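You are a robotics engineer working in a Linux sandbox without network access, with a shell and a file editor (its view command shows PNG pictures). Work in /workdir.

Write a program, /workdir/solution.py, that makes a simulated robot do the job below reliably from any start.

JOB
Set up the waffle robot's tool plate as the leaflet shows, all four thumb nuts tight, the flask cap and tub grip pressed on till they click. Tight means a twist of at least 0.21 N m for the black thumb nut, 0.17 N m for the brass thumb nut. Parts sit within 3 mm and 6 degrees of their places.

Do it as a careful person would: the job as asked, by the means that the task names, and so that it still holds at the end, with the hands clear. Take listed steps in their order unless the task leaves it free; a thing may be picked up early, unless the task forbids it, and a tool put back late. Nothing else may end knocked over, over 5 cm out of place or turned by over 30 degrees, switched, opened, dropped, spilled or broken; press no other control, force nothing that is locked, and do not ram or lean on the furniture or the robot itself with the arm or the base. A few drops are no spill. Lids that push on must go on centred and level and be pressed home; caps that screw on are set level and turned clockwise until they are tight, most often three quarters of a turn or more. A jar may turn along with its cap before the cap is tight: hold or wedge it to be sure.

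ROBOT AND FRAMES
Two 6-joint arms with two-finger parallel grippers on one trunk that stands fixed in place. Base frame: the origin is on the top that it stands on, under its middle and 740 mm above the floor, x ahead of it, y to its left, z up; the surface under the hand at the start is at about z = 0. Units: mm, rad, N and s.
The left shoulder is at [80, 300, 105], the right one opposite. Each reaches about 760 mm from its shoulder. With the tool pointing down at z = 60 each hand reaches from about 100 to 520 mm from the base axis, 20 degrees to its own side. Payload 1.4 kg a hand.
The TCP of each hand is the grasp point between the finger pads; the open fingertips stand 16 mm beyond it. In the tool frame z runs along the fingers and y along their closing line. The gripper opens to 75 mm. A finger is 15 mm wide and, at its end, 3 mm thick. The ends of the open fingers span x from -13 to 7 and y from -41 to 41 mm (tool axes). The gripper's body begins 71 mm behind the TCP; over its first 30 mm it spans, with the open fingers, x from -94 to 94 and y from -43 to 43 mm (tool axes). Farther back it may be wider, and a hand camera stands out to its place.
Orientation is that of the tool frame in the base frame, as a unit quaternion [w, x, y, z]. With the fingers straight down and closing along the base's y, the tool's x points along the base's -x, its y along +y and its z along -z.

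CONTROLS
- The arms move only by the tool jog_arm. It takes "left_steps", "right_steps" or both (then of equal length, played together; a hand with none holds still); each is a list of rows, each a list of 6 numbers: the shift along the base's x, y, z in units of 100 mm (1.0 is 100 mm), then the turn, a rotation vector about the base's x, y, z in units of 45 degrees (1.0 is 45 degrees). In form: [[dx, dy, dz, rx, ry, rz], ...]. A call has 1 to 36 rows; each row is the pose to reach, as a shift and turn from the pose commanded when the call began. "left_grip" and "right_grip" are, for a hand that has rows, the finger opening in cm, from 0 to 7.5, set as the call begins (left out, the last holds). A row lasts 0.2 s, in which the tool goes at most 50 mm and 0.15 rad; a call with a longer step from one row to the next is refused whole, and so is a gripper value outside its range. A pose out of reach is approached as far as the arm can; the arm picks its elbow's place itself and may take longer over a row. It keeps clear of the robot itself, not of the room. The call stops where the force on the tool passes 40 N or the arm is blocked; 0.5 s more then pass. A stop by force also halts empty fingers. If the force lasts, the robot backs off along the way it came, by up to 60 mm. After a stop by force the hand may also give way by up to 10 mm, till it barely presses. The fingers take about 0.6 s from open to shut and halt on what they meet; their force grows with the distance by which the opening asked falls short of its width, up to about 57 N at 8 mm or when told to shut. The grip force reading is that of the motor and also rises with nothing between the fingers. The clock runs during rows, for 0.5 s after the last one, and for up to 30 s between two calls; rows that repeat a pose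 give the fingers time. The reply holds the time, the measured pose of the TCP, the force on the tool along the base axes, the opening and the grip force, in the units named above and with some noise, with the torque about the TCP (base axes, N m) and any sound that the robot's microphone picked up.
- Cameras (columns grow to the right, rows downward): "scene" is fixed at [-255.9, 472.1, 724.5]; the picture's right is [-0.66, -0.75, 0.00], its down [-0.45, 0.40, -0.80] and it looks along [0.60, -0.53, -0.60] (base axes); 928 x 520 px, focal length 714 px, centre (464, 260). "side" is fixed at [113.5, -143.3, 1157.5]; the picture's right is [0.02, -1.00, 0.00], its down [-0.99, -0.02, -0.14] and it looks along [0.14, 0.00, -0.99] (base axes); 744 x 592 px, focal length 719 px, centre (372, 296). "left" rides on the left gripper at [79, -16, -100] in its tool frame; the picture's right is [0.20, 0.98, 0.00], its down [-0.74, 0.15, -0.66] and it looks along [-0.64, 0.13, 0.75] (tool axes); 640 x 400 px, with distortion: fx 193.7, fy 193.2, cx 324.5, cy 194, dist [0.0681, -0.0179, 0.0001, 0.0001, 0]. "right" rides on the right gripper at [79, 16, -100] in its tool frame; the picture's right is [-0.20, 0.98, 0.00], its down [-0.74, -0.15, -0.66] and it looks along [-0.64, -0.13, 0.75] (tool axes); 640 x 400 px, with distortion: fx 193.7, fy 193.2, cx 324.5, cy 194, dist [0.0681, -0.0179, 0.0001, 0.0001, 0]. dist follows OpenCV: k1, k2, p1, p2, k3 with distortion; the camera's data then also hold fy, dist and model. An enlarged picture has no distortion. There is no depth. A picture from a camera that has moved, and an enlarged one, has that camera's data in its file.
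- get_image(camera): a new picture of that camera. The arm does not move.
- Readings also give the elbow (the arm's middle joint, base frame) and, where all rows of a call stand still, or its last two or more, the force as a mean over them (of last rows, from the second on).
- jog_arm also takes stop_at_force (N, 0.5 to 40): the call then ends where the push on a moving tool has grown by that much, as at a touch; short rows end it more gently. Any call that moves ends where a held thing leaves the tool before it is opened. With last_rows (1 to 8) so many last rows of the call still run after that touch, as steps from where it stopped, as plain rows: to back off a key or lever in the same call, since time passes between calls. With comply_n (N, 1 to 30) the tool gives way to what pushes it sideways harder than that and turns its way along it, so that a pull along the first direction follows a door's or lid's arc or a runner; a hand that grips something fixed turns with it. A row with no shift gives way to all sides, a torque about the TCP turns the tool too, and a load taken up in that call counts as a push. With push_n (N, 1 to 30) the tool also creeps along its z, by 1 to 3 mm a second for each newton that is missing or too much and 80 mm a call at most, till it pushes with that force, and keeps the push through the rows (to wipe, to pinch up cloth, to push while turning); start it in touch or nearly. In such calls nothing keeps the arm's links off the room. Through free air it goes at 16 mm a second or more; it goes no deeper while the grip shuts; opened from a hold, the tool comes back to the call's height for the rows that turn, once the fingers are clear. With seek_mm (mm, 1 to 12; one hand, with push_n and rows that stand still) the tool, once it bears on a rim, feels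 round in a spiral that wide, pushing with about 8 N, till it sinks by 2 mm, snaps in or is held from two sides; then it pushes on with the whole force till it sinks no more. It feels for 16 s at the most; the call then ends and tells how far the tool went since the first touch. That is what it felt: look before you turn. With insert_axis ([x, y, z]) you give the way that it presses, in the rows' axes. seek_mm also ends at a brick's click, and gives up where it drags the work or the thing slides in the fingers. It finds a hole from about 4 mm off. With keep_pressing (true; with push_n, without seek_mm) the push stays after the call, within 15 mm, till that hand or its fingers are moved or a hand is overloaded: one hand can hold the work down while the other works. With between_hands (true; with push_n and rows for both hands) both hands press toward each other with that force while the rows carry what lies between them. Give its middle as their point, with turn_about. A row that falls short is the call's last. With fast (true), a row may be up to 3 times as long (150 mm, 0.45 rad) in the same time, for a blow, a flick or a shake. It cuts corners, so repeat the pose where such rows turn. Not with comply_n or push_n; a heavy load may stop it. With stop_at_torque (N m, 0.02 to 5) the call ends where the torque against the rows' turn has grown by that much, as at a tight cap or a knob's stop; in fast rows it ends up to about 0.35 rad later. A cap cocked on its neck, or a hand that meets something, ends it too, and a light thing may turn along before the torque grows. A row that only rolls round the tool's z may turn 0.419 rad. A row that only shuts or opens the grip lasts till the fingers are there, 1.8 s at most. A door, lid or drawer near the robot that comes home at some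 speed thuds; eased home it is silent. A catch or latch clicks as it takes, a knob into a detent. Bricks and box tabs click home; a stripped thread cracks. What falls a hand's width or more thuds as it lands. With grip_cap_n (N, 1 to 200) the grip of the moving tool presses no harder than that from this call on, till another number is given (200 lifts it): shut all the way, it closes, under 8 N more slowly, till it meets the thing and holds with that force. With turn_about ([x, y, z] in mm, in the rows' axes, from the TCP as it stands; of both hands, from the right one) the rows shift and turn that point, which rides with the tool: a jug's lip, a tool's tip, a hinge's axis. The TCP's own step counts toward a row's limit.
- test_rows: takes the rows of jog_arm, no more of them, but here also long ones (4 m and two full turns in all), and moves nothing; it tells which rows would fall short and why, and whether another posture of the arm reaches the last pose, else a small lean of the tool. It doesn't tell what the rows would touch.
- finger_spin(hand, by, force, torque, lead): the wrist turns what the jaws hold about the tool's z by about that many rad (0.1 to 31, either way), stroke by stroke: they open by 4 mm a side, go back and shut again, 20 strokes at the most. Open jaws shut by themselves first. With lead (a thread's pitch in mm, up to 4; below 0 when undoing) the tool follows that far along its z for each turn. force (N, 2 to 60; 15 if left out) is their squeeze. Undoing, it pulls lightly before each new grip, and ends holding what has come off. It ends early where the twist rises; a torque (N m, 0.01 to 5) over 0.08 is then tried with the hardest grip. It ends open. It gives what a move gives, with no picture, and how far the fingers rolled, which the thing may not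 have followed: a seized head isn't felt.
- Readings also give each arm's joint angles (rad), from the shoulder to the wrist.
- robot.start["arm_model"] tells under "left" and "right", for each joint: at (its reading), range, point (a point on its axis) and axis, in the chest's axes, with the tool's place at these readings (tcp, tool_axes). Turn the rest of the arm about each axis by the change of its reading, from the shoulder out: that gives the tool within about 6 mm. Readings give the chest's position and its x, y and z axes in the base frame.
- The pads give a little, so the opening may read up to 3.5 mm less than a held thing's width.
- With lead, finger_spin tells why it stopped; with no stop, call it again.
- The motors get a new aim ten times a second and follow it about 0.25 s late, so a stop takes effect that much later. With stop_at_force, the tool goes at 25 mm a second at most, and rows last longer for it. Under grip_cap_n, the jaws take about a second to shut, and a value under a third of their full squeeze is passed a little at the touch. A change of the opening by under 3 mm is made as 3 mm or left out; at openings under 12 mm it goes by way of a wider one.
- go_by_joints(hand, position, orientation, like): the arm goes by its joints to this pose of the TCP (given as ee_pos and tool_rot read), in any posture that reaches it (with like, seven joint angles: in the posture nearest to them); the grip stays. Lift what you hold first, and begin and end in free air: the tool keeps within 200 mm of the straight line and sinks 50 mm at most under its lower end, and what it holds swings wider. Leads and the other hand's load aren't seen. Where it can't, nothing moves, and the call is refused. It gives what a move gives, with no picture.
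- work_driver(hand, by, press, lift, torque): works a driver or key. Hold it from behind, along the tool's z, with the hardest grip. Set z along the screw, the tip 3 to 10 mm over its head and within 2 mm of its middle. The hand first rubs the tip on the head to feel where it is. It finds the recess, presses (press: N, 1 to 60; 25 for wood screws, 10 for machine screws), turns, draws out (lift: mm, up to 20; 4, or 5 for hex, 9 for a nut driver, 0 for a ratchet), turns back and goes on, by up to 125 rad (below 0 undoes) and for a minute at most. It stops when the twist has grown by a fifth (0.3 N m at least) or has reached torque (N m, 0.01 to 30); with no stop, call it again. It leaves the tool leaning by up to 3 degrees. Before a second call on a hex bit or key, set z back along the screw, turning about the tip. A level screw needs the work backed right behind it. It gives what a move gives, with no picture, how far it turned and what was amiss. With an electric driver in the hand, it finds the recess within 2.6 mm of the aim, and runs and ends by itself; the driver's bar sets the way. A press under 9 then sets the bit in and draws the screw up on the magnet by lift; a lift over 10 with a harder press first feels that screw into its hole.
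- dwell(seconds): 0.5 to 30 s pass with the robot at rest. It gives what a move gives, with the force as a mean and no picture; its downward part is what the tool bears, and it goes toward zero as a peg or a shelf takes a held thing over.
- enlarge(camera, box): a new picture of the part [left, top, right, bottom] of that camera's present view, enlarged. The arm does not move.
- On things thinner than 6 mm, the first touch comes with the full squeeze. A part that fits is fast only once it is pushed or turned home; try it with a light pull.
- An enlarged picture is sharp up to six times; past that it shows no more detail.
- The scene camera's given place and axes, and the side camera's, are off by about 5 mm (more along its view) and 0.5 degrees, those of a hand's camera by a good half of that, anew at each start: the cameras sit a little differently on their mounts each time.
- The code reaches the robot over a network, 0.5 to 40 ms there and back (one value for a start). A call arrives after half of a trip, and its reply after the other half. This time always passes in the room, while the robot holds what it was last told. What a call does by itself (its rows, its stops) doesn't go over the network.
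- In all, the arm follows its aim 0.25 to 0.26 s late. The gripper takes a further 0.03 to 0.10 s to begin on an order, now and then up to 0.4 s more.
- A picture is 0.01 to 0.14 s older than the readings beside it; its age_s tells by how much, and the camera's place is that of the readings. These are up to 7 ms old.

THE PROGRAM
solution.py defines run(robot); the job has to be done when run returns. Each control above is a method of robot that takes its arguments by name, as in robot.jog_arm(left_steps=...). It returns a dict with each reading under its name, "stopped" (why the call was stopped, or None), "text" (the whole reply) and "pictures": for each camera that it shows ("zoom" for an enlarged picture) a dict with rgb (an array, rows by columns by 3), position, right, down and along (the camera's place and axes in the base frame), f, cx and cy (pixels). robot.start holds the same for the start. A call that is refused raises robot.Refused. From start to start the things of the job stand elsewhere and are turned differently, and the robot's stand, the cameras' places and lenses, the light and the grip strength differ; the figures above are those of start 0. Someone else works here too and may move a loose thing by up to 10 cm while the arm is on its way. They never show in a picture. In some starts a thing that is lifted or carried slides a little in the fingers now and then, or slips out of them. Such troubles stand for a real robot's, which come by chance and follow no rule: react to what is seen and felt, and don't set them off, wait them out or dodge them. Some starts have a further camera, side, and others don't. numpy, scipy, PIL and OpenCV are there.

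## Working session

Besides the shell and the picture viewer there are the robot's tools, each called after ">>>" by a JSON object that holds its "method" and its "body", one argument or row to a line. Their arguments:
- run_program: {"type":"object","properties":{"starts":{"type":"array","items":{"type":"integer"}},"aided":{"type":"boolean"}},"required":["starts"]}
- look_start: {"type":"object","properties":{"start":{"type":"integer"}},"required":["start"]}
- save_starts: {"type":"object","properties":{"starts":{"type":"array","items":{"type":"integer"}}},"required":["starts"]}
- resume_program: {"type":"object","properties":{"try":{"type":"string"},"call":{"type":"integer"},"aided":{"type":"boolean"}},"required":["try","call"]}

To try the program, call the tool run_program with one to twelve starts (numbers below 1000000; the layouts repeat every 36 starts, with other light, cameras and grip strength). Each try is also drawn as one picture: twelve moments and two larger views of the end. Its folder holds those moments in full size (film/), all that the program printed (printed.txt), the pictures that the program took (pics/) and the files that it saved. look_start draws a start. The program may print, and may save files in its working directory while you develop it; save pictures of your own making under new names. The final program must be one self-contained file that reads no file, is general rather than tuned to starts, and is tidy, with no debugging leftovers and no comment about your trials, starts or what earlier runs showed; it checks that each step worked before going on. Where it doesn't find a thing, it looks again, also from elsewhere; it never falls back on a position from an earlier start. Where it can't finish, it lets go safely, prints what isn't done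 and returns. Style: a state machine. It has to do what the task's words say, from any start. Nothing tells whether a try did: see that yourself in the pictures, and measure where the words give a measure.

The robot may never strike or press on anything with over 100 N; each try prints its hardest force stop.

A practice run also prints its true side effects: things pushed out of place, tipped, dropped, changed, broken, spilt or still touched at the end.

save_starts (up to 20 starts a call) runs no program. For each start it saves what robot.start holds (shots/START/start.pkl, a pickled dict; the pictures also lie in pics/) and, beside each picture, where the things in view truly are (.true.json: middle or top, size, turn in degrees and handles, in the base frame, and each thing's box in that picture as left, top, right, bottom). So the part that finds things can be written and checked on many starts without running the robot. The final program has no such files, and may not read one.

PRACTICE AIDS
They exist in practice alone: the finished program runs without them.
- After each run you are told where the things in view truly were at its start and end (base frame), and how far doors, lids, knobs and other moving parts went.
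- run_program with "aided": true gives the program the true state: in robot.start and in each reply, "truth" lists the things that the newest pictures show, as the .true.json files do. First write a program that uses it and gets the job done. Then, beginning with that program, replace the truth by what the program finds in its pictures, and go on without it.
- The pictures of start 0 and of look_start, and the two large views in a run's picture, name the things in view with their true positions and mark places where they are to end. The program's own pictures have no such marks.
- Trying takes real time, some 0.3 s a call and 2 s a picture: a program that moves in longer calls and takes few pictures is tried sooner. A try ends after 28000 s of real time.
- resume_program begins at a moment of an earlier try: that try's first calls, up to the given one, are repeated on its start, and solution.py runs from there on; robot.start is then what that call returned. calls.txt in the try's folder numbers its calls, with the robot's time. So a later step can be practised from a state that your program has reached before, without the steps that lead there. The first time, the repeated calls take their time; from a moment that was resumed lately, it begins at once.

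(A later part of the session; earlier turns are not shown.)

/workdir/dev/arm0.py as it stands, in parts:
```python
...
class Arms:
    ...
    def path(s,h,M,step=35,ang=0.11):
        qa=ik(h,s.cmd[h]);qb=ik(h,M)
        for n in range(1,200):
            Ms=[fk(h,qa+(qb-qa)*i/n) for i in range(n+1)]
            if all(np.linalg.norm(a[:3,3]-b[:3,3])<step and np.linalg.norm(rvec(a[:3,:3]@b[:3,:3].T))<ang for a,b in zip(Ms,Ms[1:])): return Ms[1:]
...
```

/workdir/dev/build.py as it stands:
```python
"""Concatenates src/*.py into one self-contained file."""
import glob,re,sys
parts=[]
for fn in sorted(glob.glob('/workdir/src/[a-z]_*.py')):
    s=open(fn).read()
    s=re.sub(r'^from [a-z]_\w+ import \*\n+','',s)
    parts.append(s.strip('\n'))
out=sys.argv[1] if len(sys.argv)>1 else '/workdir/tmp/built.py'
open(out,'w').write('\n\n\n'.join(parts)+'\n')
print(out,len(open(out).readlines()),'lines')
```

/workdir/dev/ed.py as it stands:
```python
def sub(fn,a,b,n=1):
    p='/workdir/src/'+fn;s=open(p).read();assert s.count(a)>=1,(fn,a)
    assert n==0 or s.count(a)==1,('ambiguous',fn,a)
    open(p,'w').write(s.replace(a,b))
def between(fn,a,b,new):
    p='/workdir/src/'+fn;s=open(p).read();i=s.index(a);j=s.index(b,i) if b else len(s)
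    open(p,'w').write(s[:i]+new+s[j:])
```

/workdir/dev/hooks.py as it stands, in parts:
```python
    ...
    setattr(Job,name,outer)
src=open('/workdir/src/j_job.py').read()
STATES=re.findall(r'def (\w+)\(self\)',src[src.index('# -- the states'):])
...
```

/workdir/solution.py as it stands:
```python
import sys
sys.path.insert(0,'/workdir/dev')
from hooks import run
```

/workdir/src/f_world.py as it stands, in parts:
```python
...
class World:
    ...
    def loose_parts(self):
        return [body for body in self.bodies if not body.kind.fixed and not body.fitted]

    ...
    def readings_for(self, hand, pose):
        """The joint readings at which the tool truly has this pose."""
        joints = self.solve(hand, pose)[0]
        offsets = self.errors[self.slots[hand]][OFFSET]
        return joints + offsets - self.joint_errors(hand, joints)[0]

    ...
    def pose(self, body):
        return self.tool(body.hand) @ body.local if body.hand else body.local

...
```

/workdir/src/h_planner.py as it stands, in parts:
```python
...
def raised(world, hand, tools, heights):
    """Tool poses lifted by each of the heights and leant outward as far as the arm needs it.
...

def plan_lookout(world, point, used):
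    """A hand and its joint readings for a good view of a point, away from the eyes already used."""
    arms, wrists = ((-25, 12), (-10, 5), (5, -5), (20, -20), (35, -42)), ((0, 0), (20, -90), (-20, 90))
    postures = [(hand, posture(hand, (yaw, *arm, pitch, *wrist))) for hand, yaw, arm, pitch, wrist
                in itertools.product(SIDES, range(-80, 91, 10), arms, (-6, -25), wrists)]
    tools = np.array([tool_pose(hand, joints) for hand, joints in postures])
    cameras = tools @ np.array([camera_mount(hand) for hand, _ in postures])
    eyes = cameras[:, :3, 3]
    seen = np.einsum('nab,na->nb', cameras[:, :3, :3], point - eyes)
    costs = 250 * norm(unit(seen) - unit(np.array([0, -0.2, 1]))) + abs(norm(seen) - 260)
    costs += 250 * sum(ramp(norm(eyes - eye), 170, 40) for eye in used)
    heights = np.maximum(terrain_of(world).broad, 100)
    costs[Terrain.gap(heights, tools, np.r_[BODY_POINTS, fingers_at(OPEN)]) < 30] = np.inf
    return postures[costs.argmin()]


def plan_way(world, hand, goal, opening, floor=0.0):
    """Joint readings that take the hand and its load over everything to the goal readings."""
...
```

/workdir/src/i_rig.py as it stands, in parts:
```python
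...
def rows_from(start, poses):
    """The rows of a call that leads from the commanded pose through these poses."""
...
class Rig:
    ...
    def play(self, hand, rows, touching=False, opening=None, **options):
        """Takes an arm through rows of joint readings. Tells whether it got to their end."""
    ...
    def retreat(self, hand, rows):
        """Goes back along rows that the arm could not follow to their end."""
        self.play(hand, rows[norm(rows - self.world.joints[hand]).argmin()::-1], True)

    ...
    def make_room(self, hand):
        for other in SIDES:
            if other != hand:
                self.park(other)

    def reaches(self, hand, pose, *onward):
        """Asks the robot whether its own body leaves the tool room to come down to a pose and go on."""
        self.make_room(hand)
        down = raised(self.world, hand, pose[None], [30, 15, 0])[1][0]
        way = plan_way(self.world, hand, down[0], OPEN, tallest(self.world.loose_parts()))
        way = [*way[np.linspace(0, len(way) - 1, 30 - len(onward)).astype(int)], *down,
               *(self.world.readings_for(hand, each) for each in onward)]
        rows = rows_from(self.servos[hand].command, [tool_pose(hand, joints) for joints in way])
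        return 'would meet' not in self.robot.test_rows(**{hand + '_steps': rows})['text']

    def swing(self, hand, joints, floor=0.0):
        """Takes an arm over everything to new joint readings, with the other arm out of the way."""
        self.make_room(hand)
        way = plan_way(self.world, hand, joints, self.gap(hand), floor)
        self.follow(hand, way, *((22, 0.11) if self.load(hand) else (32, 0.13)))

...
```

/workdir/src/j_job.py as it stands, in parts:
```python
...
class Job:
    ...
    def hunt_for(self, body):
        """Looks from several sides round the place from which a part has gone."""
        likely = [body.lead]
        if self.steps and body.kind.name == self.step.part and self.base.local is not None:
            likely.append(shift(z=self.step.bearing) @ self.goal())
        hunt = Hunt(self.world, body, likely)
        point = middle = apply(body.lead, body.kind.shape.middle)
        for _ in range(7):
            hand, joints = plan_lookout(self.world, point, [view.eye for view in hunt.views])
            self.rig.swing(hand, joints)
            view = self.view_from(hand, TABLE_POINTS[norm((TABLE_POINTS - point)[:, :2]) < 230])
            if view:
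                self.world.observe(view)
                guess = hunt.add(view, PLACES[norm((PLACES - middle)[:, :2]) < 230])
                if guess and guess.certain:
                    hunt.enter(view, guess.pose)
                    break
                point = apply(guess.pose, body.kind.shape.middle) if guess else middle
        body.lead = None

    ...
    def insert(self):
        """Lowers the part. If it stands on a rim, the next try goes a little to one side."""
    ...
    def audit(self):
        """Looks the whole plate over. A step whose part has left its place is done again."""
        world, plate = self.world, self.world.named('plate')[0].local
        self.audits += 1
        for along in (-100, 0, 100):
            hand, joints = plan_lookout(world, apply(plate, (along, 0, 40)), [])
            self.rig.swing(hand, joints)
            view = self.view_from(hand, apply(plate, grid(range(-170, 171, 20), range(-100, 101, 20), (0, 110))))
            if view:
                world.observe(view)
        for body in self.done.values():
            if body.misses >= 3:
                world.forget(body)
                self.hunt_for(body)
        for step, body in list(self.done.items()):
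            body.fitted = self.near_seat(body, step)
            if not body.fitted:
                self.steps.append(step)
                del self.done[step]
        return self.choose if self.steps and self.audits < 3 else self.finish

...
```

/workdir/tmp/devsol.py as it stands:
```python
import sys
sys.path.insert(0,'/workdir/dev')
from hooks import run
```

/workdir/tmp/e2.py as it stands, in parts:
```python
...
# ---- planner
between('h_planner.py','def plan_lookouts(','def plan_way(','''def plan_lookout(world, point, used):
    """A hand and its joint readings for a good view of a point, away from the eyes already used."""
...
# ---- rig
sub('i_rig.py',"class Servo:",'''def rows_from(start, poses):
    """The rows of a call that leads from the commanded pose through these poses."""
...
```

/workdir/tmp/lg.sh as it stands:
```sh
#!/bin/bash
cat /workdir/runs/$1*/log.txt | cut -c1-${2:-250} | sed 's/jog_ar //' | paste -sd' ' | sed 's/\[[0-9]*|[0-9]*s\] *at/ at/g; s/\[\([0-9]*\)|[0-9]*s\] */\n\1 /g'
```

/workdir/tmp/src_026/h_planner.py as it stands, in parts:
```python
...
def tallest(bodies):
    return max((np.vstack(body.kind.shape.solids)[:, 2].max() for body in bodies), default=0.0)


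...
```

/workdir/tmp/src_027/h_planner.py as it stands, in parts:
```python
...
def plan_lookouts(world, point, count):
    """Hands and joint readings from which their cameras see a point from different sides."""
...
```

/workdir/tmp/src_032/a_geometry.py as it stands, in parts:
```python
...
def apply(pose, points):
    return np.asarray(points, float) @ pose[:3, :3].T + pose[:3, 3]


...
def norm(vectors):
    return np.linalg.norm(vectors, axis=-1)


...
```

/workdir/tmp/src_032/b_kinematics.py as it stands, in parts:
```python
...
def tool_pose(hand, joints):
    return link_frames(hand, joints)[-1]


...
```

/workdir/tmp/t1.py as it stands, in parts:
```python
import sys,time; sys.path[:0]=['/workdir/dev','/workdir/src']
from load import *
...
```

>>> {"method": "resume_program", "body": {
  "try": "033_start19",
  "call": 480
}}

```text
start 19: the program ran to its end; ended at 972 s after 109 calls; force stops 0; side effects: none; picture: runs/041_start19/film.png
truly, at the start (base frame, mm): fork dock middle [259.0, 473.0, 6.0], turned 70.0 degrees; flask holder middle [478.0, 517.0, 18.0], turned -157.0 degrees; tub cradle middle [190.0, 43.0, 8.0], turned 79.0 degrees; fork body middle [372.0, 638.0, 23.0], turned 64.0 degrees; fork skewer middle [240.0, 681.0, 6.0], turned -76.0 degrees; fork skewer middle [385.0, 742.0, 6.0], turned -61.0 degrees; fork clamp middle [49.0, 495.0, 8.0], turned -143.0 degrees; small flask middle [619.0, -69.0, 46.0], turned 131.0 degrees; small batter tub middle [320.0, -178.0, 23.0], turned -36.0 degrees; corded pull block middle [441.0, 37.0, 16.0], turned 4.0 degrees; oil brush middle [430.0, 137.0, 36.0], turned 137.0 degrees; black thumb nut middle [430.0, 403.0, 8.0], turned 168.0 degrees; black thumb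 nut middle [521.0, 158.0, 8.0], turned 172.0 degrees; black thumb nut middle [502.0, 323.0, 8.0], turned -106.0 degrees; brass thumb nut middle [137.0, 319.0, 8.0], turned -2.0 degrees; flask cap middle [492.0, 243.0, 9.0], turned -94.0 degrees
truly, at the end (base frame, mm): fork dock middle [276.0, 375.0, 18.0], turned -90.0 degrees; flask holder middle [279.0, 285.0, 30.0], turned -90.0 degrees; tub cradle middle [315.0, 200.0, 20.0], turned -90.0 degrees; fork body middle [304.0, 375.0, 38.0], turned -89.0 degrees; fork skewer middle [348.0, 394.0, 32.0], turned -90.0 degrees; fork skewer middle [348.0, 356.0, 32.0], turned -90.0 degrees; fork clamp middle [304.0, 375.0, 43.0], turned 88.0 degrees; small flask middle [619.0, -69.0, 46.0], turned 131.0 degrees; small batter tub middle [320.0, -178.0, 23.0], turned -36.0 degrees; corded pull block middle [441.0, 37.0, 16.0], turned 4.0 degrees; oil brush middle [430.0, 137.0, 36.0], turned 137.0 degrees; black thumb nut middle [237.0, 200.0, 30.0], turned 139.0 degrees; black thumb nut middle [237.0, 375.0, 30.0], turned 73.0 degrees; black thumb nut middle [237.0, 285.0, 30.0], turned -24.0 degrees; brass thumb nut middle [304.0, 375.0, 59.0], turned 26.0 degrees; flask cap middle [492.0, 243.0, 9.0], turned -94.0 degrees
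real 296 cpu 23 MB 202
```

```bash
cd /workdir && tmp/lg.sh 041 900 | sed -E 's/row ([0-9]+), [0-9, ]+ \(row/row \1.. (row/' | grep -v test_rows | cut -c1-170 | head -30; echo '{"keep":0}' > dev/cfg.json; python3 dev/build.py /workdir/solution.py
```

```text
480 CHOOSE brass nut try 1 missing [] 
480 SHOVE  
481 r 32 [53.5 -761.1 74.0]  -> [201.6 -538.3 305.8] F [2 -1 4] M [0.03 -0.03 -0.03] gap 35.1 0.1   t752  at [4.1 -0.1 1.9] 
484 l 29 [-45.7 -413.1 -246.4]  -> [149.5 123.6 60.6] F [-0 0 1] M [-0.01 0.05 0.06] gap 41.1 0.1   t759  at [-0.6 0.3 -1.3] 
485 l 1 [0.0 0.0 0.0] {'left_grip': 1.0} -> [150.0 124.0 59.9] F [-2 2 -1] M [-0.02 -0.01 -0.01] gap 10.4 0.1   t760 
486 l 3 [0.6 -2.2 -37.5]  -> [150.6 122.4 23.6] F [1 -0 2] M [0.05 -0.03 -0.02] gap 10.4 0.1   t761  at [0.2 0.8 0.5] 
487 l 25 [-1.9 122.3 2.6]  -> [148.9 242.6 24.3] F [2 -2 -0] M [-0.06 -0.03 0.05] gap 10.4 0.1   t767 
488 l 25 [-2.0 122.0 1.1]  -> [144.5 364.6 26.2] F [-0 -1 1] M [-0.01 0.04 0.09] gap 10.4 0.0   t772  at [-1.4 -1.1 0.0] 
489 l 31 [3.9 -245.6 -3.6]  -> [151.3 121.2 22.9] F [-2 3 -0] M [0.04 -0.02 -0.03] gap 10.4 0.0   t779  at [0.8 -0.4 -0.2] 
490 l 6 [0.8 1.0 41.4]  -> [152.1 121.7 62.4] F [-0 0 -2] M [-0.04 -0.05 0.00] gap 10.4 0.1   t781  at [0.7 0.1 -0.7] 
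490 SEARCH  
491 l 29 [45.2 417.3 240.9]  -> [197.8 540.3 305.2] F [0 -3 -4] M [0.06 -0.06 -0.01] gap 10.4 0.0   t788  at [0.3 2.1 1.3] 
492 r 19 [267.0 358.7 -34.4]  -> [466.0 -180.8 270.0] F [0 -1 2] M [-0.01 0.12 -0.01] gap 35.1 0.1   t793 
493 r 19 [-306.0 399.0 -43.5]  -> [185.9 210.1 230.4] F [0 -6 -3] M [-0.03 0.06 0.00] gap 35.1 0.0  right hand out of reach, approached as far as the arm can: row 17 (row
494 r 36 [12.8 -747.0 73.1]  -> [200.2 -538.0 303.8] F [1 -0 -1] M [-0.07 0.00 0.03] gap 35.1 0.1   t804  at [-0.6 0.4 -1.3]  at [42.0 -759.3 75.7] 
494 !! Blocked 
494 BACK_OFF  
495 r 4 [-0.2 -0.1 30.0]  -> [199.6 -536.3 332.5] F [-0 1 -3] M [0.03 0.00 0.06] gap 35.1 0.1   t806  at [-0.6 1.5 -2.1] 
498 view 131 right  
498 CHOOSE brass nut try 2 missing ['brass'] 
498 SEARCH  
499 r 19 [267.4 361.6 -50.7]  -> [465.1 -175.5 282.6] F [-6 -2 -6] M [0.07 -0.04 -0.08] gap 35.1 0.1   t811 
500 r 19 [-306.3 395.8 -56.6]  -> [183.8 210.7 228.1] F [-0 -4 -2] M [-0.02 0.05 -0.01] gap 35.1 0.0  right hand out of reach, approached as far as the arm can: row 17 (r
501 r 36 [13.5 -745.6 103.2]  -> [196.6 -535.1 332.4] F [1 1 -2] M [-0.07 0.03 -0.03] gap 35.1 0.1   t823  at [-2.7 1.1 -0.4]  at [38.4 -756.4 104.3] 
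501 !! Blocked 
501 BACK_OFF  
502 r 4 [-2.1 0.4 29.7]  -> [195.4 -534.4 361.8] F [-1 2 -6] M [-0.06 -0.05 -0.01] gap 35.1 0.1   t824  at [-1.1 0.3 -1.8] 
505 view 132 right  
505 CHOOSE brass nut try 2 missing ['brass'] 
/workdir/solution.py 2807 lines
```

```bash
cd /workdir && tmp/lg.sh 041 900 | sed -E 's/row ([0-9]+), [0-9, ]+ \(row/row \1.. (row/' | grep -v test_rows | grep -E "reach|[A-Z]{4}|hunt" | sed -E 's/F \[.*hand out of reach, approached as far as the arm can//' | cut -c1-170 | sed -n '4,40p'
```

```text
493 r 19 [-306.0 399.0 -43.5]  -> [185.9 210.1 230.4] : row 17 (row 17: the arm would meet the other arm; short by 12.0 mm and 0.035 rad) t797 
494 BACK_OFF  
498 CHOOSE brass nut try 2 missing ['brass'] 
498 SEARCH  
500 r 19 [-306.3 395.8 -56.6]  -> [183.8 210.7 228.1] : row 17 (row 17: the arm would meet the other arm; short by 8.0 mm and 0.017 rad) t815 
501 BACK_OFF  
505 CHOOSE brass nut try 2 missing ['brass'] 
505 SEARCH  
507 r 19 [-306.9 392.6 -71.1]  -> [182.2 209.7 229.6] : row 17 (row 17: the arm would meet the other arm; short by 11.0 mm and 0.035 rad) t834 
508 r 19 [283.4 -413.5 72.7]  -> [182.2 209.7 229.6] : row 1 (row 1: the arm would meet the other arm; short by 10.0 mm and 0.035 rad) t835  at [-13.0 743.8 -132.2]  at [
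508 BACK_OFF  
509 r 4 [1.7 -2.4 28.0]  -> [183.3 208.7 250.7] : row 4 (row 4: the arm would meet the other arm; short by 5.0 mm and 0.0 rad) t836  at [0.8 0.0 -9.1] 
514 CHOOSE brass nut try 2 missing [] 
517 APPROACH brass left w24 tilt -29 skew 0 at [132 380 -0] -> final 
524 GRASP  
529 CARRY  
531 ALIGN  
535 INSERT [-0.3 -0.3 12.3][-0.0 -0.4 0.0] 
536 RELEASE [0.2 -1.7 3.9][-0.7 0.0 -0.0] 
539 CHOOSE brass nut try 3 missing [] 
539 REACH_NUT [-0.1 -0.0 5.4] 0.2 
543 RUN_DOWN [0.1 -0.1 5.0] 0.7 
546 RUN_DOWN [0.4 -0.3 4.9] 0.8 
549 RUN_DOWN [0.7 -0.8 4.5] 0.8 
552 RUN_DOWN [0.7 -0.4 4.1] 1.0 
555 RUN_DOWN [0.8 -0.9 3.4] 1.1 
558 RUN_DOWN [1.0 -0.8 2.9] 1.4 
561 RUN_DOWN [1.5 -0.7 2.2] 1.4 
564 RUN_DOWN [1.7 -0.9 1.6] 1.4 
567 RUN_DOWN [1.7 -0.9 0.9] 1.3 
570 RUN_DOWN [1.5 -1.1 0.7] 1.3 
573 TIGHTEN [2.2 -1.4 0.2] 1.4 
589 CHECK [1.2 -1.2 0.0] 2.1 
589 STOP
```

```bash
cd /workdir && cat > tmp/e1.py <<'EOF'
import sys; sys.path.insert(0,'/workdir/dev')
from ed import *
sub('i_rig.py',"self.play(hand, rows[norm(rows - self.world.joints[hand]).argmin()::-1], True)","self.play(hand, rows[:max(norm(rows - self.world.joints[hand]).argmin(), 1)][::-1], True)")
between('i_rig.py','    def reaches','    def swing','''    def can_swing(self, hand, joints, *onward):
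        """Asks the robot whether it has room for the way to new joint readings, and on to more."""
        self.make_room(hand)
        way = plan_way(self.world, hand, joints, OPEN, tallest(self.world.loose_parts()))
        way = [*way[np.linspace(0, len(way) - 1, 34 - len(onward)).astype(int)], *onward]
        rows = rows_from(self.servos[hand].command, [tool_pose(hand, each) for each in way])
        return 'would meet' not in self.robot.test_rows(**{hand + '_steps': rows})['text']

    def reaches(self, hand, pose, *onward):
        """Whether the robot has room for the tool to come down to a true pose, and on to more."""
        down = raised(self.world, hand, pose[None], [30, 15, 0])[1][0]
        return self.can_swing(hand, *down, *(self.world.readings_for(hand, each) for each in onward))

    def look_out(self, point, used=()):
        """Takes a hand to a good view of a point. Tells which hand."""
        for hand, joints in plan_lookouts(self.world, point, used)[:30]:
            if self.can_swing(hand, joints):
                self.swing(hand, joints)
                return hand
        raise Blocked

''')
sub('h_planner.py','def plan_lookout(world, point, used):\n    """A hand and its joint readings for a good view of a point, away from the eyes already used."""','def plan_lookouts(world, point, used):\n    """Hands and their joint readings by how well they show a point, away from the eyes already used."""')
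sub('h_planner.py','    return postures[costs.argmin()]','    return [postures[i] for i in np.argsort(costs) if np.isfinite(costs[i])]')
sub('j_job.py','''            hand, joints = plan_lookout(self.world, point, [view.eye for view in hunt.views])
            self.rig.swing(hand, joints)
''','''            hand = self.rig.look_out(point, [view.eye for view in hunt.views])
''')
sub('j_job.py','''            hand, joints = plan_lookout(world, apply(plate, (along, 0, 40)), [])
            self.rig.swing(hand, joints)
''','''            hand = self.rig.look_out(apply(plate, (along, 0, 40)))
''')
EOF
python3 tmp/e1.py;  tmp/lg.sh 033_start16 900 | sed -E 's/row ([0-9]+), [0-9, ]+ \(row/row \1.. (row/' | grep -B4 -A5 "would meet"| cut -c1-250; grep -n "plan_lookout" -r src dev tmp/*.py | cut -c1-100
```

```text
626 l 1 [0.0 0.0 0.0] {'left_grip': 4.6} -> [130.4 -194.6 107.6] F [0 -0 0] M [0.03 -0.01 0.02] gap 46.0 0.0   t960 
627 view 170 left plate 0.90 nut 0.91 cradle 0.94 grip 0.89 
628 l 4 [2.8 -2.6 -49.7]  -> [134.3 -197.0 53.8] F [1 -9 1] M [0.07 -0.08 0.07] gap 46.0 0.0   t962  at [1.2 -0.8 -2.4] 
629 view 171 left grip 0.94 
630 l 2 [-0.4 0.8 -20.5]  -> [132.5 -197.1 38.6] F [-0 -0 1] M [0.02 -0.03 0.03] gap 46.0 0.0  left hand out of reach, approached as far as the arm can: row 2 (row 2: the arm would meet the robot's body; short by 4.0 mm and 0.0 rad) t963  at [-0.8 -0
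630 !! Blocked 
630 BACK_OFF  
631 l 4 [0.7 1.9 29.5]  -> [134.5 -194.5 66.9] F [-1 2 -3] M [-0.05 -0.01 0.01] gap 46.0 0.2   t964  at [1.7 1.9 -1.7] 
638 view 172 left plate 0.95 cradle 0.98 grip 0.86 nut 0.92 tub 0.61 stand 1.00 
638 CHOOSE tub grip try 1 missing [] 
src/h_planner.py:225:def plan_lookouts(world, point, used):
src/i_rig.py:197:        for hand, joints in plan_lookouts(self.world, point, used)[:30]:
tmp/built.py:1968:def plan_lookout(world, point, used):
tmp/built.py:2382:            hand, joints = plan_lookout(self.world, point, [view.eye for view in h
tmp/built.py:2651:            hand, joints = plan_lookout(world, apply(plate, (along, 0, 40)), [])
tmp/e1.py:19:        for hand, joints in plan_lookouts(self.world, point, used)[:30]:
tmp/e1.py:26:sub('h_planner.py','def plan_lookout(world, point, used):\n    """A hand and its joint 
tmp/e1.py:28:sub('j_job.py','''            hand, joints = plan_lookout(self.world, point, [view.eye 
tmp/e1.py:32:sub('j_job.py','''            hand, joints = plan_lookout(world, apply(plate, (along, 0
tmp/e2.py:123:between('h_planner.py','def plan_lookouts(','def plan_way(','''def plan_lookout(world,
tmp/e2.py:262:between('j_job.py',"        for hand, joints in plan_lookouts","    def inspect(",''' 
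tmp/e2.py:264:            hand, joints = plan_lookout(self.world, point, [view.eye for view in hunt.
tmp/e2.py:348:            hand, joints = plan_lookout(world, apply(plate, (along, 0, 40)), [])grep: src/__pycache__/h_planner.cpython-313.pyc: binary file matches
grep: src/__pycache__/j_job.cpython-313.pyc: binary file matches
```

```bash
cd /workdir && python3 dev/build.py /workdir/solution.py && python3 -c "import solution"
```

```text
/workdir/solution.py 2816 lines
```

>>> {"method": "run_program", "body": {
  "starts": [50,37]
}}

```text
start 50: the program ran to its end; ended at 1168 s after 830 calls; force stops 0; side effects: none; picture: runs/042_start50/film.png
truly, at the start (base frame, mm): fork dock middle [277.0, 218.0, 6.0], turned -70.0 degrees; flask holder middle [428.0, 209.0, 18.0], turned -76.0 degrees; tub cradle middle [262.0, -278.0, 8.0], turned -92.0 degrees; fork body middle [213.0, 338.0, 23.0], turned 24.0 degrees; fork skewer middle [490.0, -46.0, 6.0], turned -147.0 degrees; fork skewer middle [566.0, 287.0, 6.0], turned -116.0 degrees; fork clamp middle [136.0, 140.0, 8.0], turned 26.0 degrees; small flask middle [437.0, -170.0, 46.0], turned -60.0 degrees; small batter tub middle [357.0, -500.0, 23.0], turned 104.0 degrees; corded pull block middle [416.0, -340.0, 16.0], turned -141.0 degrees; oil brush middle [577.0, -340.0, 36.0], turned 80.0 degrees; black thumb nut middle [441.0, 132.0, 8.0], turned -178.0 degrees; black thumb nut middle [198.0, 69.0, 8.0], turned -176.0 degrees; black thumb nut middle [443.0, 77.0, 8.0], turned 84.0 degrees; brass thumb nut middle [192.0, -126.0, 8.0], turned 84.0 degrees; flask cap middle [89.0, -92.0, 9.0], turned 40.0 degrees
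truly, at the end (base frame, mm): fork dock middle [276.0, 75.0, 18.0], turned -90.0 degrees; flask holder middle [278.0, -15.0, 30.0], turned -90.0 degrees; tub cradle middle [314.0, -100.0, 20.0], turned -90.0 degrees; fork body middle [304.0, 75.0, 38.0], turned 91.0 degrees; fork skewer middle [348.0, 94.0, 32.0], turned -91.0 degrees; fork skewer middle [347.0, 56.0, 32.0], turned -91.0 degrees; fork clamp middle [304.0, 75.0, 43.0], turned 87.0 degrees; small flask middle [306.0, -17.0, 62.0], turned -16.0 degrees; small batter tub middle [341.0, -100.0, 39.0], turned -90.0 degrees; corded pull block middle [260.0, -180.0, 28.0], turned -90.0 degrees; oil brush middle [360.0, -180.0, 52.0], turned 95.0 degrees; black thumb nut middle [237.0, 75.0, 30.0], turned 127.0 degrees; black thumb nut middle [237.0, -100.0, 30.0], turned 127.0 degrees; black thumb nut middle [237.0, -15.0, 30.0], turned -118.0 degrees; brass thumb nut middle [304.0, 75.0, 59.0], turned -88.0 degrees; flask cap middle [306.0, -17.0, 105.0], turned -155.0 degrees
The plate is set up.

start 37: the program ran to its end; ended at 1773 s after 1161 calls; force stops 0; side effects: none; picture: runs/042_start37/film.png
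truly, at the start (base frame, mm): fork dock middle [332.0, 377.0, 6.0], turned -80.0 degrees; flask holder middle [268.0, 626.0, 18.0], turned -165.0 degrees; tub cradle middle [170.0, -101.0, 8.0], turned 100.0 degrees; fork body middle [117.0, 131.0, 23.0], turned 12.0 degrees; fork skewer middle [414.0, 515.0, 6.0], turned 143.0 degrees; fork skewer middle [183.0, 412.0, 6.0], turned -171.0 degrees; fork clamp middle [469.0, 330.0, 8.0], turned 134.0 degrees; small flask middle [388.0, -140.0, 46.0], turned 65.0 degrees; small batter tub middle [327.0, -298.0, 23.0], turned 3.0 degrees; corded pull block middle [199.0, -233.0, 16.0], turned 53.0 degrees; oil brush middle [318.0, -53.0, 36.0], turned -138.0 degrees; black thumb nut middle [435.0, 219.0, 8.0], turned 15.0 degrees; black thumb nut middle [404.0, -64.0, 8.0], turned -154.0 degrees; black thumb nut middle [564.0, -76.0, 8.0], turned 136.0 degrees; brass thumb nut middle [318.0, -128.0, 8.0], turned 63.0 degrees; flask cap middle [461.0, 114.0, 9.0], turned 127.0 degrees
truly, at the end (base frame, mm): fork dock middle [276.0, 275.0, 18.0], turned -90.0 degrees; flask holder middle [279.0, 185.0, 30.0], turned -90.0 degrees; tub cradle middle [315.0, 100.0, 20.0], turned -90.0 degrees; fork body middle [304.0, 276.0, 38.0], turned 90.0 degrees; fork skewer middle [348.0, 257.0, 32.0], turned -90.0 degrees; fork skewer middle [348.0, 296.0, 32.0], turned -90.0 degrees; fork clamp middle [304.0, 276.0, 43.0], turned 90.0 degrees; small flask middle [388.0, -140.0, 46.0], turned 65.0 degrees; small batter tub middle [327.0, -298.0, 23.0], turned 3.0 degrees; corded pull block middle [199.0, -233.0, 16.0], turned 53.0 degrees; oil brush middle [318.0, -53.0, 36.0], turned -138.0 degrees; black thumb nut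 middle [237.0, 100.0, 30.0], turned 5.0 degrees; black thumb nut middle [237.0, 185.0, 30.0], turned 70.0 degrees; black thumb nut middle [237.0, 275.0, 30.0], turned 173.0 degrees; brass thumb nut middle [321.0, -71.0, 12.0], turned 7.0 degrees; flask cap middle [461.0, 114.0, 9.0], turned 127.0 degrees
Not done: brass nut, batter tub, flask, tub grip, flask cap, oil brush, pull block
```

View /workdir/runs/042_start37/film.png

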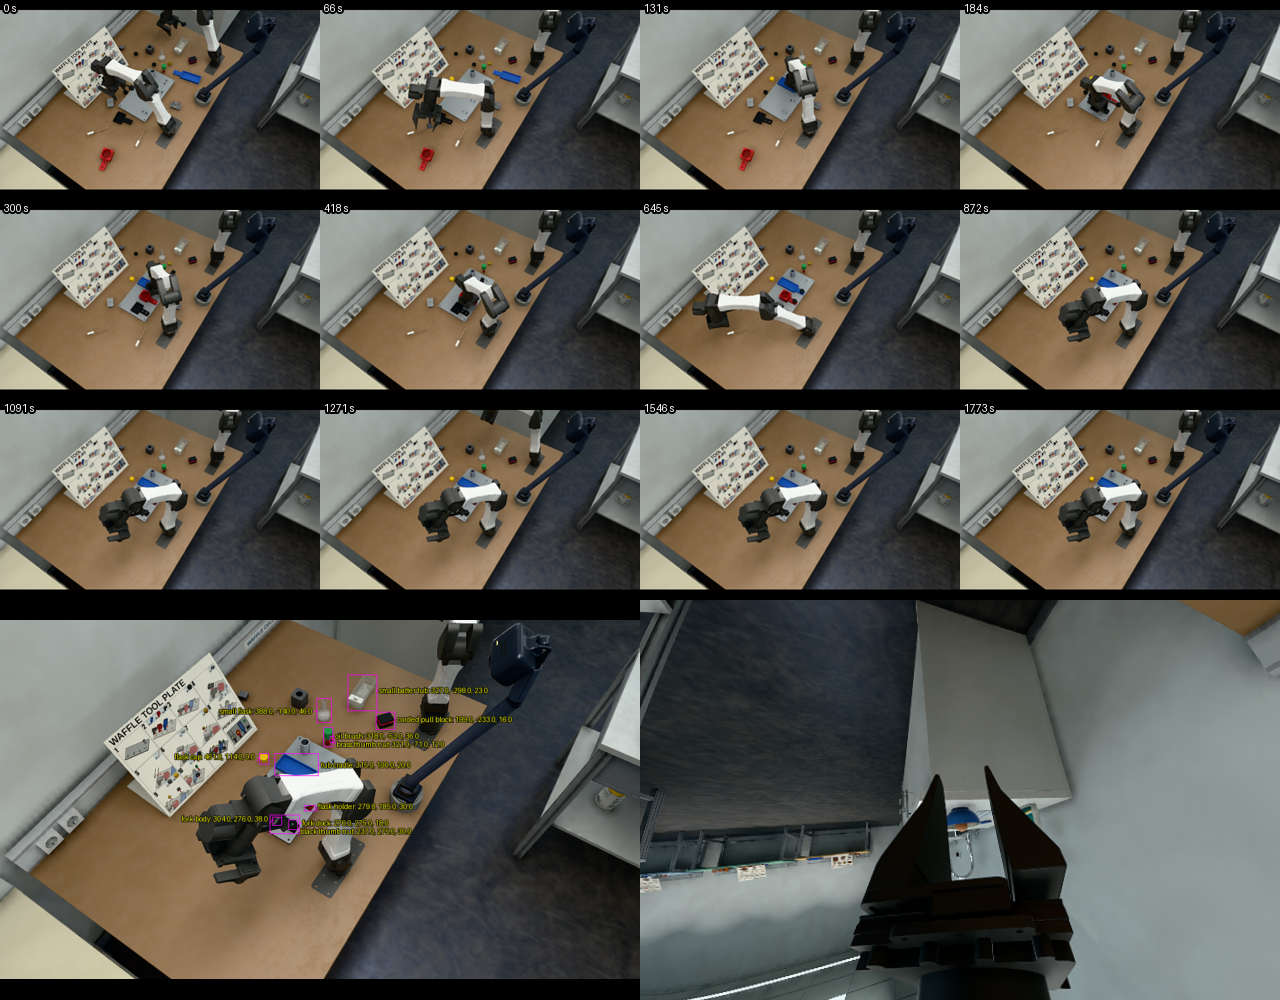

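```bash
cd /workdir && cp solution.py tmp/fallback_042.py && cp tmp/devsol.py solution.py; head -3 runs/042_start37/calls.txt | cut -c1-300; grep -n "" runs/042_start37/calls.txt | sed -n '560,563p' | cut -c1-250; ls runs/042_start37/pics | wc -l
```

```text
1 4.5 s jog_arm
2 8.2 s jog_arm
3 8.2 s get_image
560:560 925.9 s jog_arm
561:561 925.9 s get_image
562:562 925.9 s enlarge
563:563 925.9 s enlarge
1400
```

```bash
cd /workdir && awk '$4!="enlarge" && $4!="jog_arm" {printf "%s:%s:%s ", $1,int($2),substr($4,1,4)}' runs/042_start37/calls.txt | cut -c600-3000; echo; ls runs/042_start37/pics | grep png | sed -n '180,260p' | tr '\n' ' '; cat tmp/m.py
```

```text
t_ 540:871:get_ 550:902:get_ 561:925:get_ 567:934:get_ 573:939:get_ 579:944:get_ 588:953:get_ 594:960:get_ 600:963:get_ 606:967:get_ 615:977:get_ 623:982:get_ 631:985:get_ 637:992:get_ 644:1003:get_ 650:1010:get_ 659:1020:get_ 667:1025:get_ 675:1029:get_ 681:1036:get_ 688:1047:get_ 696:1054:get_ 704:1060:test 706:1065:get_ 710:1074:test 712:1080:get_ 718:1091:test 720:1096:get_ 725:1104:test 727:1111:get_ 730:1122:test 732:1126:get_ 738:1143:test 740:1150:get_ 744:1173:test 746:1179:get_ 750:1203:get_ 760:1230:get_ 771:1239:get_ 777:1246:get_ 783:1251:get_ 789:1254:get_ 798:1263:get_ 804:1271:get_ 810:1275:get_ 816:1279:get_ 825:1288:get_ 833:1293:get_ 841:1297:get_ 847:1304:get_ 854:1315:get_ 860:1322:get_ 869:1333:get_ 877:1338:get_ 885:1342:get_ 891:1349:get_ 898:1360:get_ 906:1367:get_ 914:1373:test 916:1377:get_ 921:1380:test 923:1384:get_ 928:1389:test 930:1396:get_ 935:1403:test 937:1405:get_ 940:1413:test 942:1419:get_ 945:1429:test 948:1445:test 950:1449:get_ 954:1467:get_ 964:1497:get_ 975:1526:get_ 981:1533:get_ 987:1537:get_ 993:1541:get_ 1002:1550:get_ 1008:1557:get_ 1014:1561:get_ 1020:1565:get_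 1029:1574:get_ 1037:1579:get_ 1045:1583:get_ 1051:1590:get_ 1058:1601:get_ 1064:1608:get_ 1073:1619:get_ 1081:1624:get_ 1089:1628:get_ 1095:1635:get_ 1102:1646:get_ 1110:1653:get_ 1118:1659:test 1120:1664:get_ 1124:1673:test 1126:1679:get_ 1129:1685:test 1131:1689:get_ 1137:1703:test 1139:1708:get_ 1144:1718:test 1146:1722:get_ 1151:1735:test 1153:1739:get_ 1156:1750:test 1158:1756:get_ 

1140_zoom.png 1141_zoom.png 1142_zoom.png 1145_right.png 1146_zoom.png 1147_zoom.png 1148_zoom.png 1149_zoom.png 1151_right.png 1152_zoom.png 1153_zoom.png 1154_zoom.png 1155_zoom.png 1158_right.png 1159_zoom.png 115_zoom.png 1160_zoom.png 1161_zoom.png 1162_zoom.png 1163_zoom.png 1164_zoom.png 1166_right.png 1167_zoom.png 1168_zoom.png 1169_zoom.png 1170_zoom.png 1171_zoom.png 1172_zoom.png 1176_left.png 1177_zoom.png 1178_zoom.png 117_zoom.png 1182_right.png 1183_zoom.png 1184_zoom.png 1187_right.png 1188_zoom.png 1189_zoom.png 1190_zoom.png 1191_zoom.png 1195_left.png 1196_zoom.png 1197_zoom.png 1198_zoom.png 1199_zoom.png 1203_left.png 1204_zoom.png 1205_zoom.png 1206_zoom.png 1207_zoom.png 120_zoom.png 1210_left.png 1211_zoom.png 1212_zoom.png 1215_left.png 1216_zoom.png 1217_zoom.png 122_zoom.png 124_zoom.png 132_zoom.png 137_zoom.png 139_zoom.png 142_zoom.png 148_zoom.png 150_zoom.png 153_zoom.png 160_zoom.png 166_zoom.png 168_zoom.png 170_zoom.png 175_zoom.png 178_zoom.png 180_zoom.png 184_zoom.png 187_zoom.png 192_zoom.png 196_zoom.png 199_zoom.png 203_zoom.png 206_zoom.png 210_zoom.png import sys, numpy as np, cv2
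from PIL import Image
# usage: m.py out cols scale files...
out,cols,sc=sys.argv[1],int(sys.argv[2]),float(sys.argv[3])
ims=[np.array(Image.open(f).convert('RGB')) for f in sys.argv[4:]]
h=int(max(i.shape[0] for i in ims)*sc); w=int(max(i.shape[1] for i in ims)*sc)
rows=(len(ims)+cols-1)//cols
W=np.zeros((rows*h,cols*w,3),np.uint8)
for k,(i,f) in enumerate(zip(ims,sys.argv[4:])):
    j=cv2.resize(i,None,fx=sc,fy=sc,interpolation=cv2.INTER_AREA)[:h,:w].copy()
    cv2.putText(j,f.split('/')[-1][:-4],(3,14),0,0.45,(255,0,255),1)
    W[k//cols*h:k//cols*h+j.shape[0],k%cols*w:k%cols*w+j.shape[1]]=j
Image.fromarray(W).save(out)
```

```bash
cd /workdir && awk '$4!="jog_arm" && $1>470 && $1<580 {printf "%s:%s:%s ", $1,int($2),substr($4,1,4)}' runs/042_start37/calls.txt; echo; F=$(ls runs/042_start37/pics/*.png | awk -F/ '{n=$NF+0; if(n>505&&n<556) print}' | sort -t/ -k4 -n); echo $F | wc -w; python3 tmp/m.py tmp/o.png 5 0.36 $F
```

```text
472:723:enla 473:724:test 474:724:test 477:730:enla 479:732:enla 481:733:enla 488:738:enla 492:744:test 494:748:get_ 495:748:enla 496:748:enla 497:748:enla 498:748:enla 499:752:test 501:756:get_ 502:756:enla 503:756:enla 504:756:enla 505:756:enla 506:762:test 508:769:get_ 509:769:enla 510:769:enla 511:769:enla 512:769:enla 514:781:test 516:786:get_ 517:786:enla 518:786:enla 519:795:test 521:799:get_ 522:799:enla 523:799:enla 524:799:enla 525:799:enla 527:817:test 529:824:get_ 530:824:enla 531:824:enla 532:824:enla 533:824:enla 534:840:test 536:846:get_ 537:846:enla 538:846:enla 540:871:get_ 541:871:enla 542:871:enla 543:871:enla 544:871:enla 545:872:enla 546:872:enla 547:872:enla 548:872:enla 549:872:enla 550:902:get_ 551:902:enla 552:902:enla 553:902:enla 554:902:enla 555:902:enla 556:902:enla 557:902:enla 558:902:enla 559:902:enla 561:925:get_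 562:925:enla 563:925:enla 564:926:enla 565:926:enla 567:934:get_ 568:934:enla 569:934:enla 570:934:enla 571:934:enla 573:939:get_ 574:939:enla 575:939:enla 576:939:enla 577:939:enla 579:944:get_ 
20
```

View /workdir/tmp/o.png

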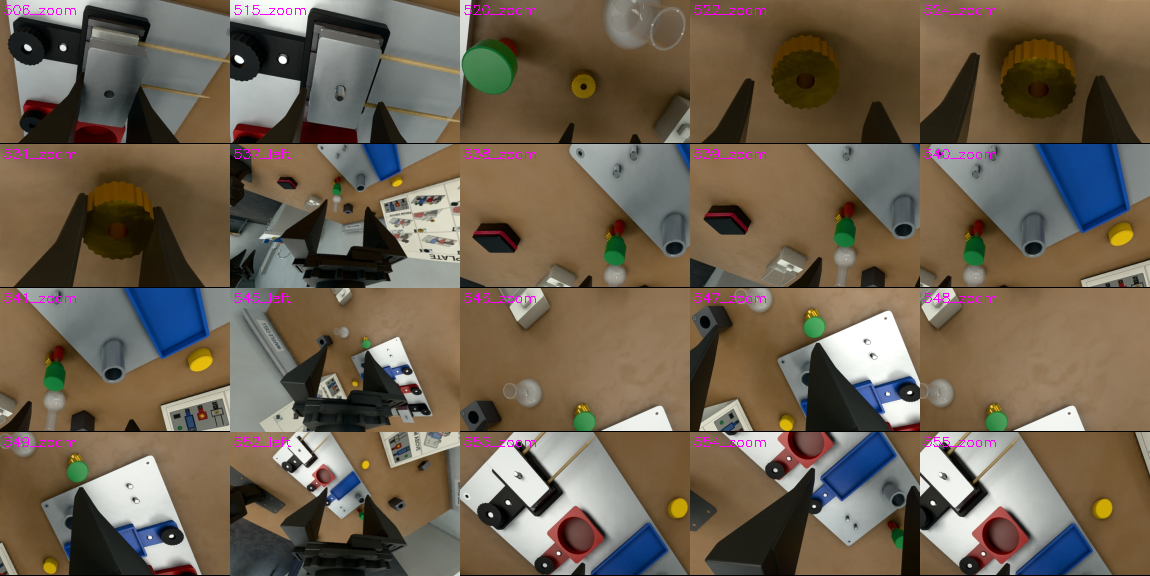

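```bash
cd /workdir && grep -c "Slipped" runs/*/log.txt | grep -v ":0"; cat src/g_hunt.py; python3 tmp/m.py tmp/o.png 2 0.9 runs/042_start37/pics/{539,547}_zoom.png
```

```text
runs/026_start1/log.txt:1
runs/028_start14/log.txt:4
from g_finder import *


PLACES = grid(np.arange(0, 750, 50), np.arange(-900, 901, 50), [0])


def unexplained(world, view):
    """A copy of a view without the edges of the robot's hand and of the known bodies."""
    rest = copy.copy(view)
    rest.blocked, rest.cache = view.blocked.copy(), {}
    for body in world.found():
        edges = world.shown_edges(view, body)
        ends = edges[:, None, :3] + edges[:, None, 3:] * body.kind.shape.spacing * np.array([[-0.6], [0.6]])
        cv2.polylines(rest.blocked, list(view.project(ends)[0].round().astype(np.int32)), False, 1, 4)
    for shape, place in view.screens:
        view.fill(rest.blocked, apply(view.pose @ place, shape.solids[0]))
    return rest


@dataclass
class Guess:
    """Where a part may be."""
    pose: np.ndarray
    support: float
    evidence: float  # grows with the number of its edges that are seen
    certain: bool  # several views show it plainly


class Hunt:
    """The search for a part that has fallen or was moved, and may lie any way and on anything."""

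    def __init__(self, world, body, likely=()):
        self.world, self.body, self.kind, self.poses = world, body, body.kind, list(likely)
        self.terrain, self.views = terrain_of(world), []

    def sweep(self, view, places, count=10):
        """Poses round the places at which the part's edges and colour agree best with a picture."""
        kind, found = self.kind, []
        colours = colour_maps(view)
        paint = cv2.blur(colours[kind.colour], (5, 5)) if colours else np.zeros((1, 1))
        blur = max(2.0, kind.shape.radius / 22)
        yaws = 2 * np.pi * midpoints(int(2.1 * kind.shape.radius / blur))
        across = 50 * (midpoints(int(26 / blur)) - 0.5)
        for place in places[view.within(view.project(places)[0], -30)]:
            spots = place * (1, 1, 0) + grid(across, across, [0])
            tops = np.c_[spots[:, :2], self.terrain.under(self.terrain.bare, UPRIGHT, spots)[1]]
            spots[:, 2] = np.minimum(tops[:, 2], PLATE_TOP)
            spots = np.r_[spots, tops[(tops[:, 2] > PLATE_TOP + 2) & (tops[:, 2] < 125)]]
            field = view.edge_field(blur * view.scale_at(place))
            for rest in kind.rests:
                core = apply(rest, Z * np.mean(kind.core[2:]))
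                pixels = view.project(spots + core * Z)[0]
                tints = view.lookup(paint, pixels) * view.within(pixels)
                folds = kind.folds or len(yaws) if abs(rest[2, 2]) > 0.9 else 1
                for yaw in yaws[:-(-len(yaws) // folds)]:
                    pose = shift(*place) @ turn(Z, yaw) @ shift(*-core[:2]) @ rest
                    edges = moved(np.hstack(kind.shape.edges(apply(inv(pose), view.eye))), pose)
                    edges = edges[::max(1, len(edges) // 70)]
                    pixels = view.project(edges[:, :3] + (spots - place)[:, None])[0]
                    agreement = view.lookup(field, pixels) * doubled(edge_normals(view, edges)[1])
                    scores = agreement.real.mean(1) + 0.2 * tints
                    found.append((scores.max(), shift(*spots[scores.argmax()] - place) @ pose))
        best = []
        for _, pose in sorted(found, key=lambda each: -each[0])[:20 * count]:
            gaps = [kind.mismatch(pose, other) for other in best]
            if len(best) < count and all(far > 4 * blur or angle > 25 * DEG for far, angle in gaps):
                best.append(pose)
        return best

    def weigh(self, pose):
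        """Fits the part to all views at once."""
        kind, seen = self.kind, {}
        others = [(body.kind.shape, self.world.pose(body)) for body in self.world.found()]
        cov = kind.doubt(pose, spread(2.5, 4, 6, 4))
        for view in self.views[::-1] * 3:
            edges, middle = visible_edges(view, kind.shape, pose, others), apply(pose, kind.shape.middle)
            if len(edges) > max(20, 0.4 * len(kind.shape.edges(apply(inv(pose), view.eye))[0])):
                fit = refine(view, edges, middle, cov, search(view, edges, middle, cov), (2.0, 1.4, 1.0))
                pose, seen[view] = fit.motion @ pose, (fit.support, len(edges))
                cov = np.linalg.solve(np.eye(6) + cov @ fit.information / 30, cov)
                cov += kind.doubt(pose, spread(0.4, 0.4, 0.3, 0.3))
        if not seen:
            return Guess(pose, 0.0, 0.0, False)
        supports, counts = np.array(list(seen.values())).T
        points = outline_points(kind.shape)
        heights, beneath = self.terrain.under(self.terrain.bare, pose, points)
        sunk = np.percentile(np.minimum(beneath, PLATE_TOP) - heights, 97)
        afloat = self.terrain.gap(self.terrain.narrow, pose, points)
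        supports -= 0.05 * max(max(sunk, afloat) - (2 if len(seen) > 1 else 6), 0)
        overturned = self.body.lead is not None and not kind.same_side_up(pose, self.body.lead)
        evidence = counts @ (supports - 0.6 * kind.plain - 0.1 * (overturned and not self.body.fell))
        return Guess(pose, supports.mean(), evidence, len(seen) > 1 and supports.mean() > kind.plain)

    def add(self, view, places):
        """Takes in another view. Gives the guess that the views bear out best, if there is one."""
        self.views.append(unexplained(self.world, view))
        self.poses += self.sweep(self.views[-1], places)
        self.poses += [view.pose @ each.seen for each in sightings(self.world, view, [self.kind])[:3]]
        guesses = sorted(map(self.weigh, self.poses), key=lambda guess: -guess.evidence)[:4]
        guesses += [self.weigh(pose) for guess in guesses for pose in self.kind.reversals(guess.pose)]
        guesses = [guess for guess in guesses if guess.support > self.kind.plain - 0.12]
        self.poses += [guess.pose for guess in guesses]
        return max(guesses, key=lambda guess: guess.evidence, default=None)

    def enter(self, view, pose):
        """Puts the body into the world at a pose that the views bear out."""
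        world, body = self.world, self.body
        level = world.settled(self.kind, pose)
        distance, angle = self.kind.mismatch(pose, level)
        if distance < 2.5 and angle < 3 * DEG:
            world.put(body, level, spread(2, 0.5, 0.5, 2))
        else:
            world.put(body, pose, spread(2, 2, 2, 2))
        world.measure(view, body)
        body.sure = body.hunted = True
```

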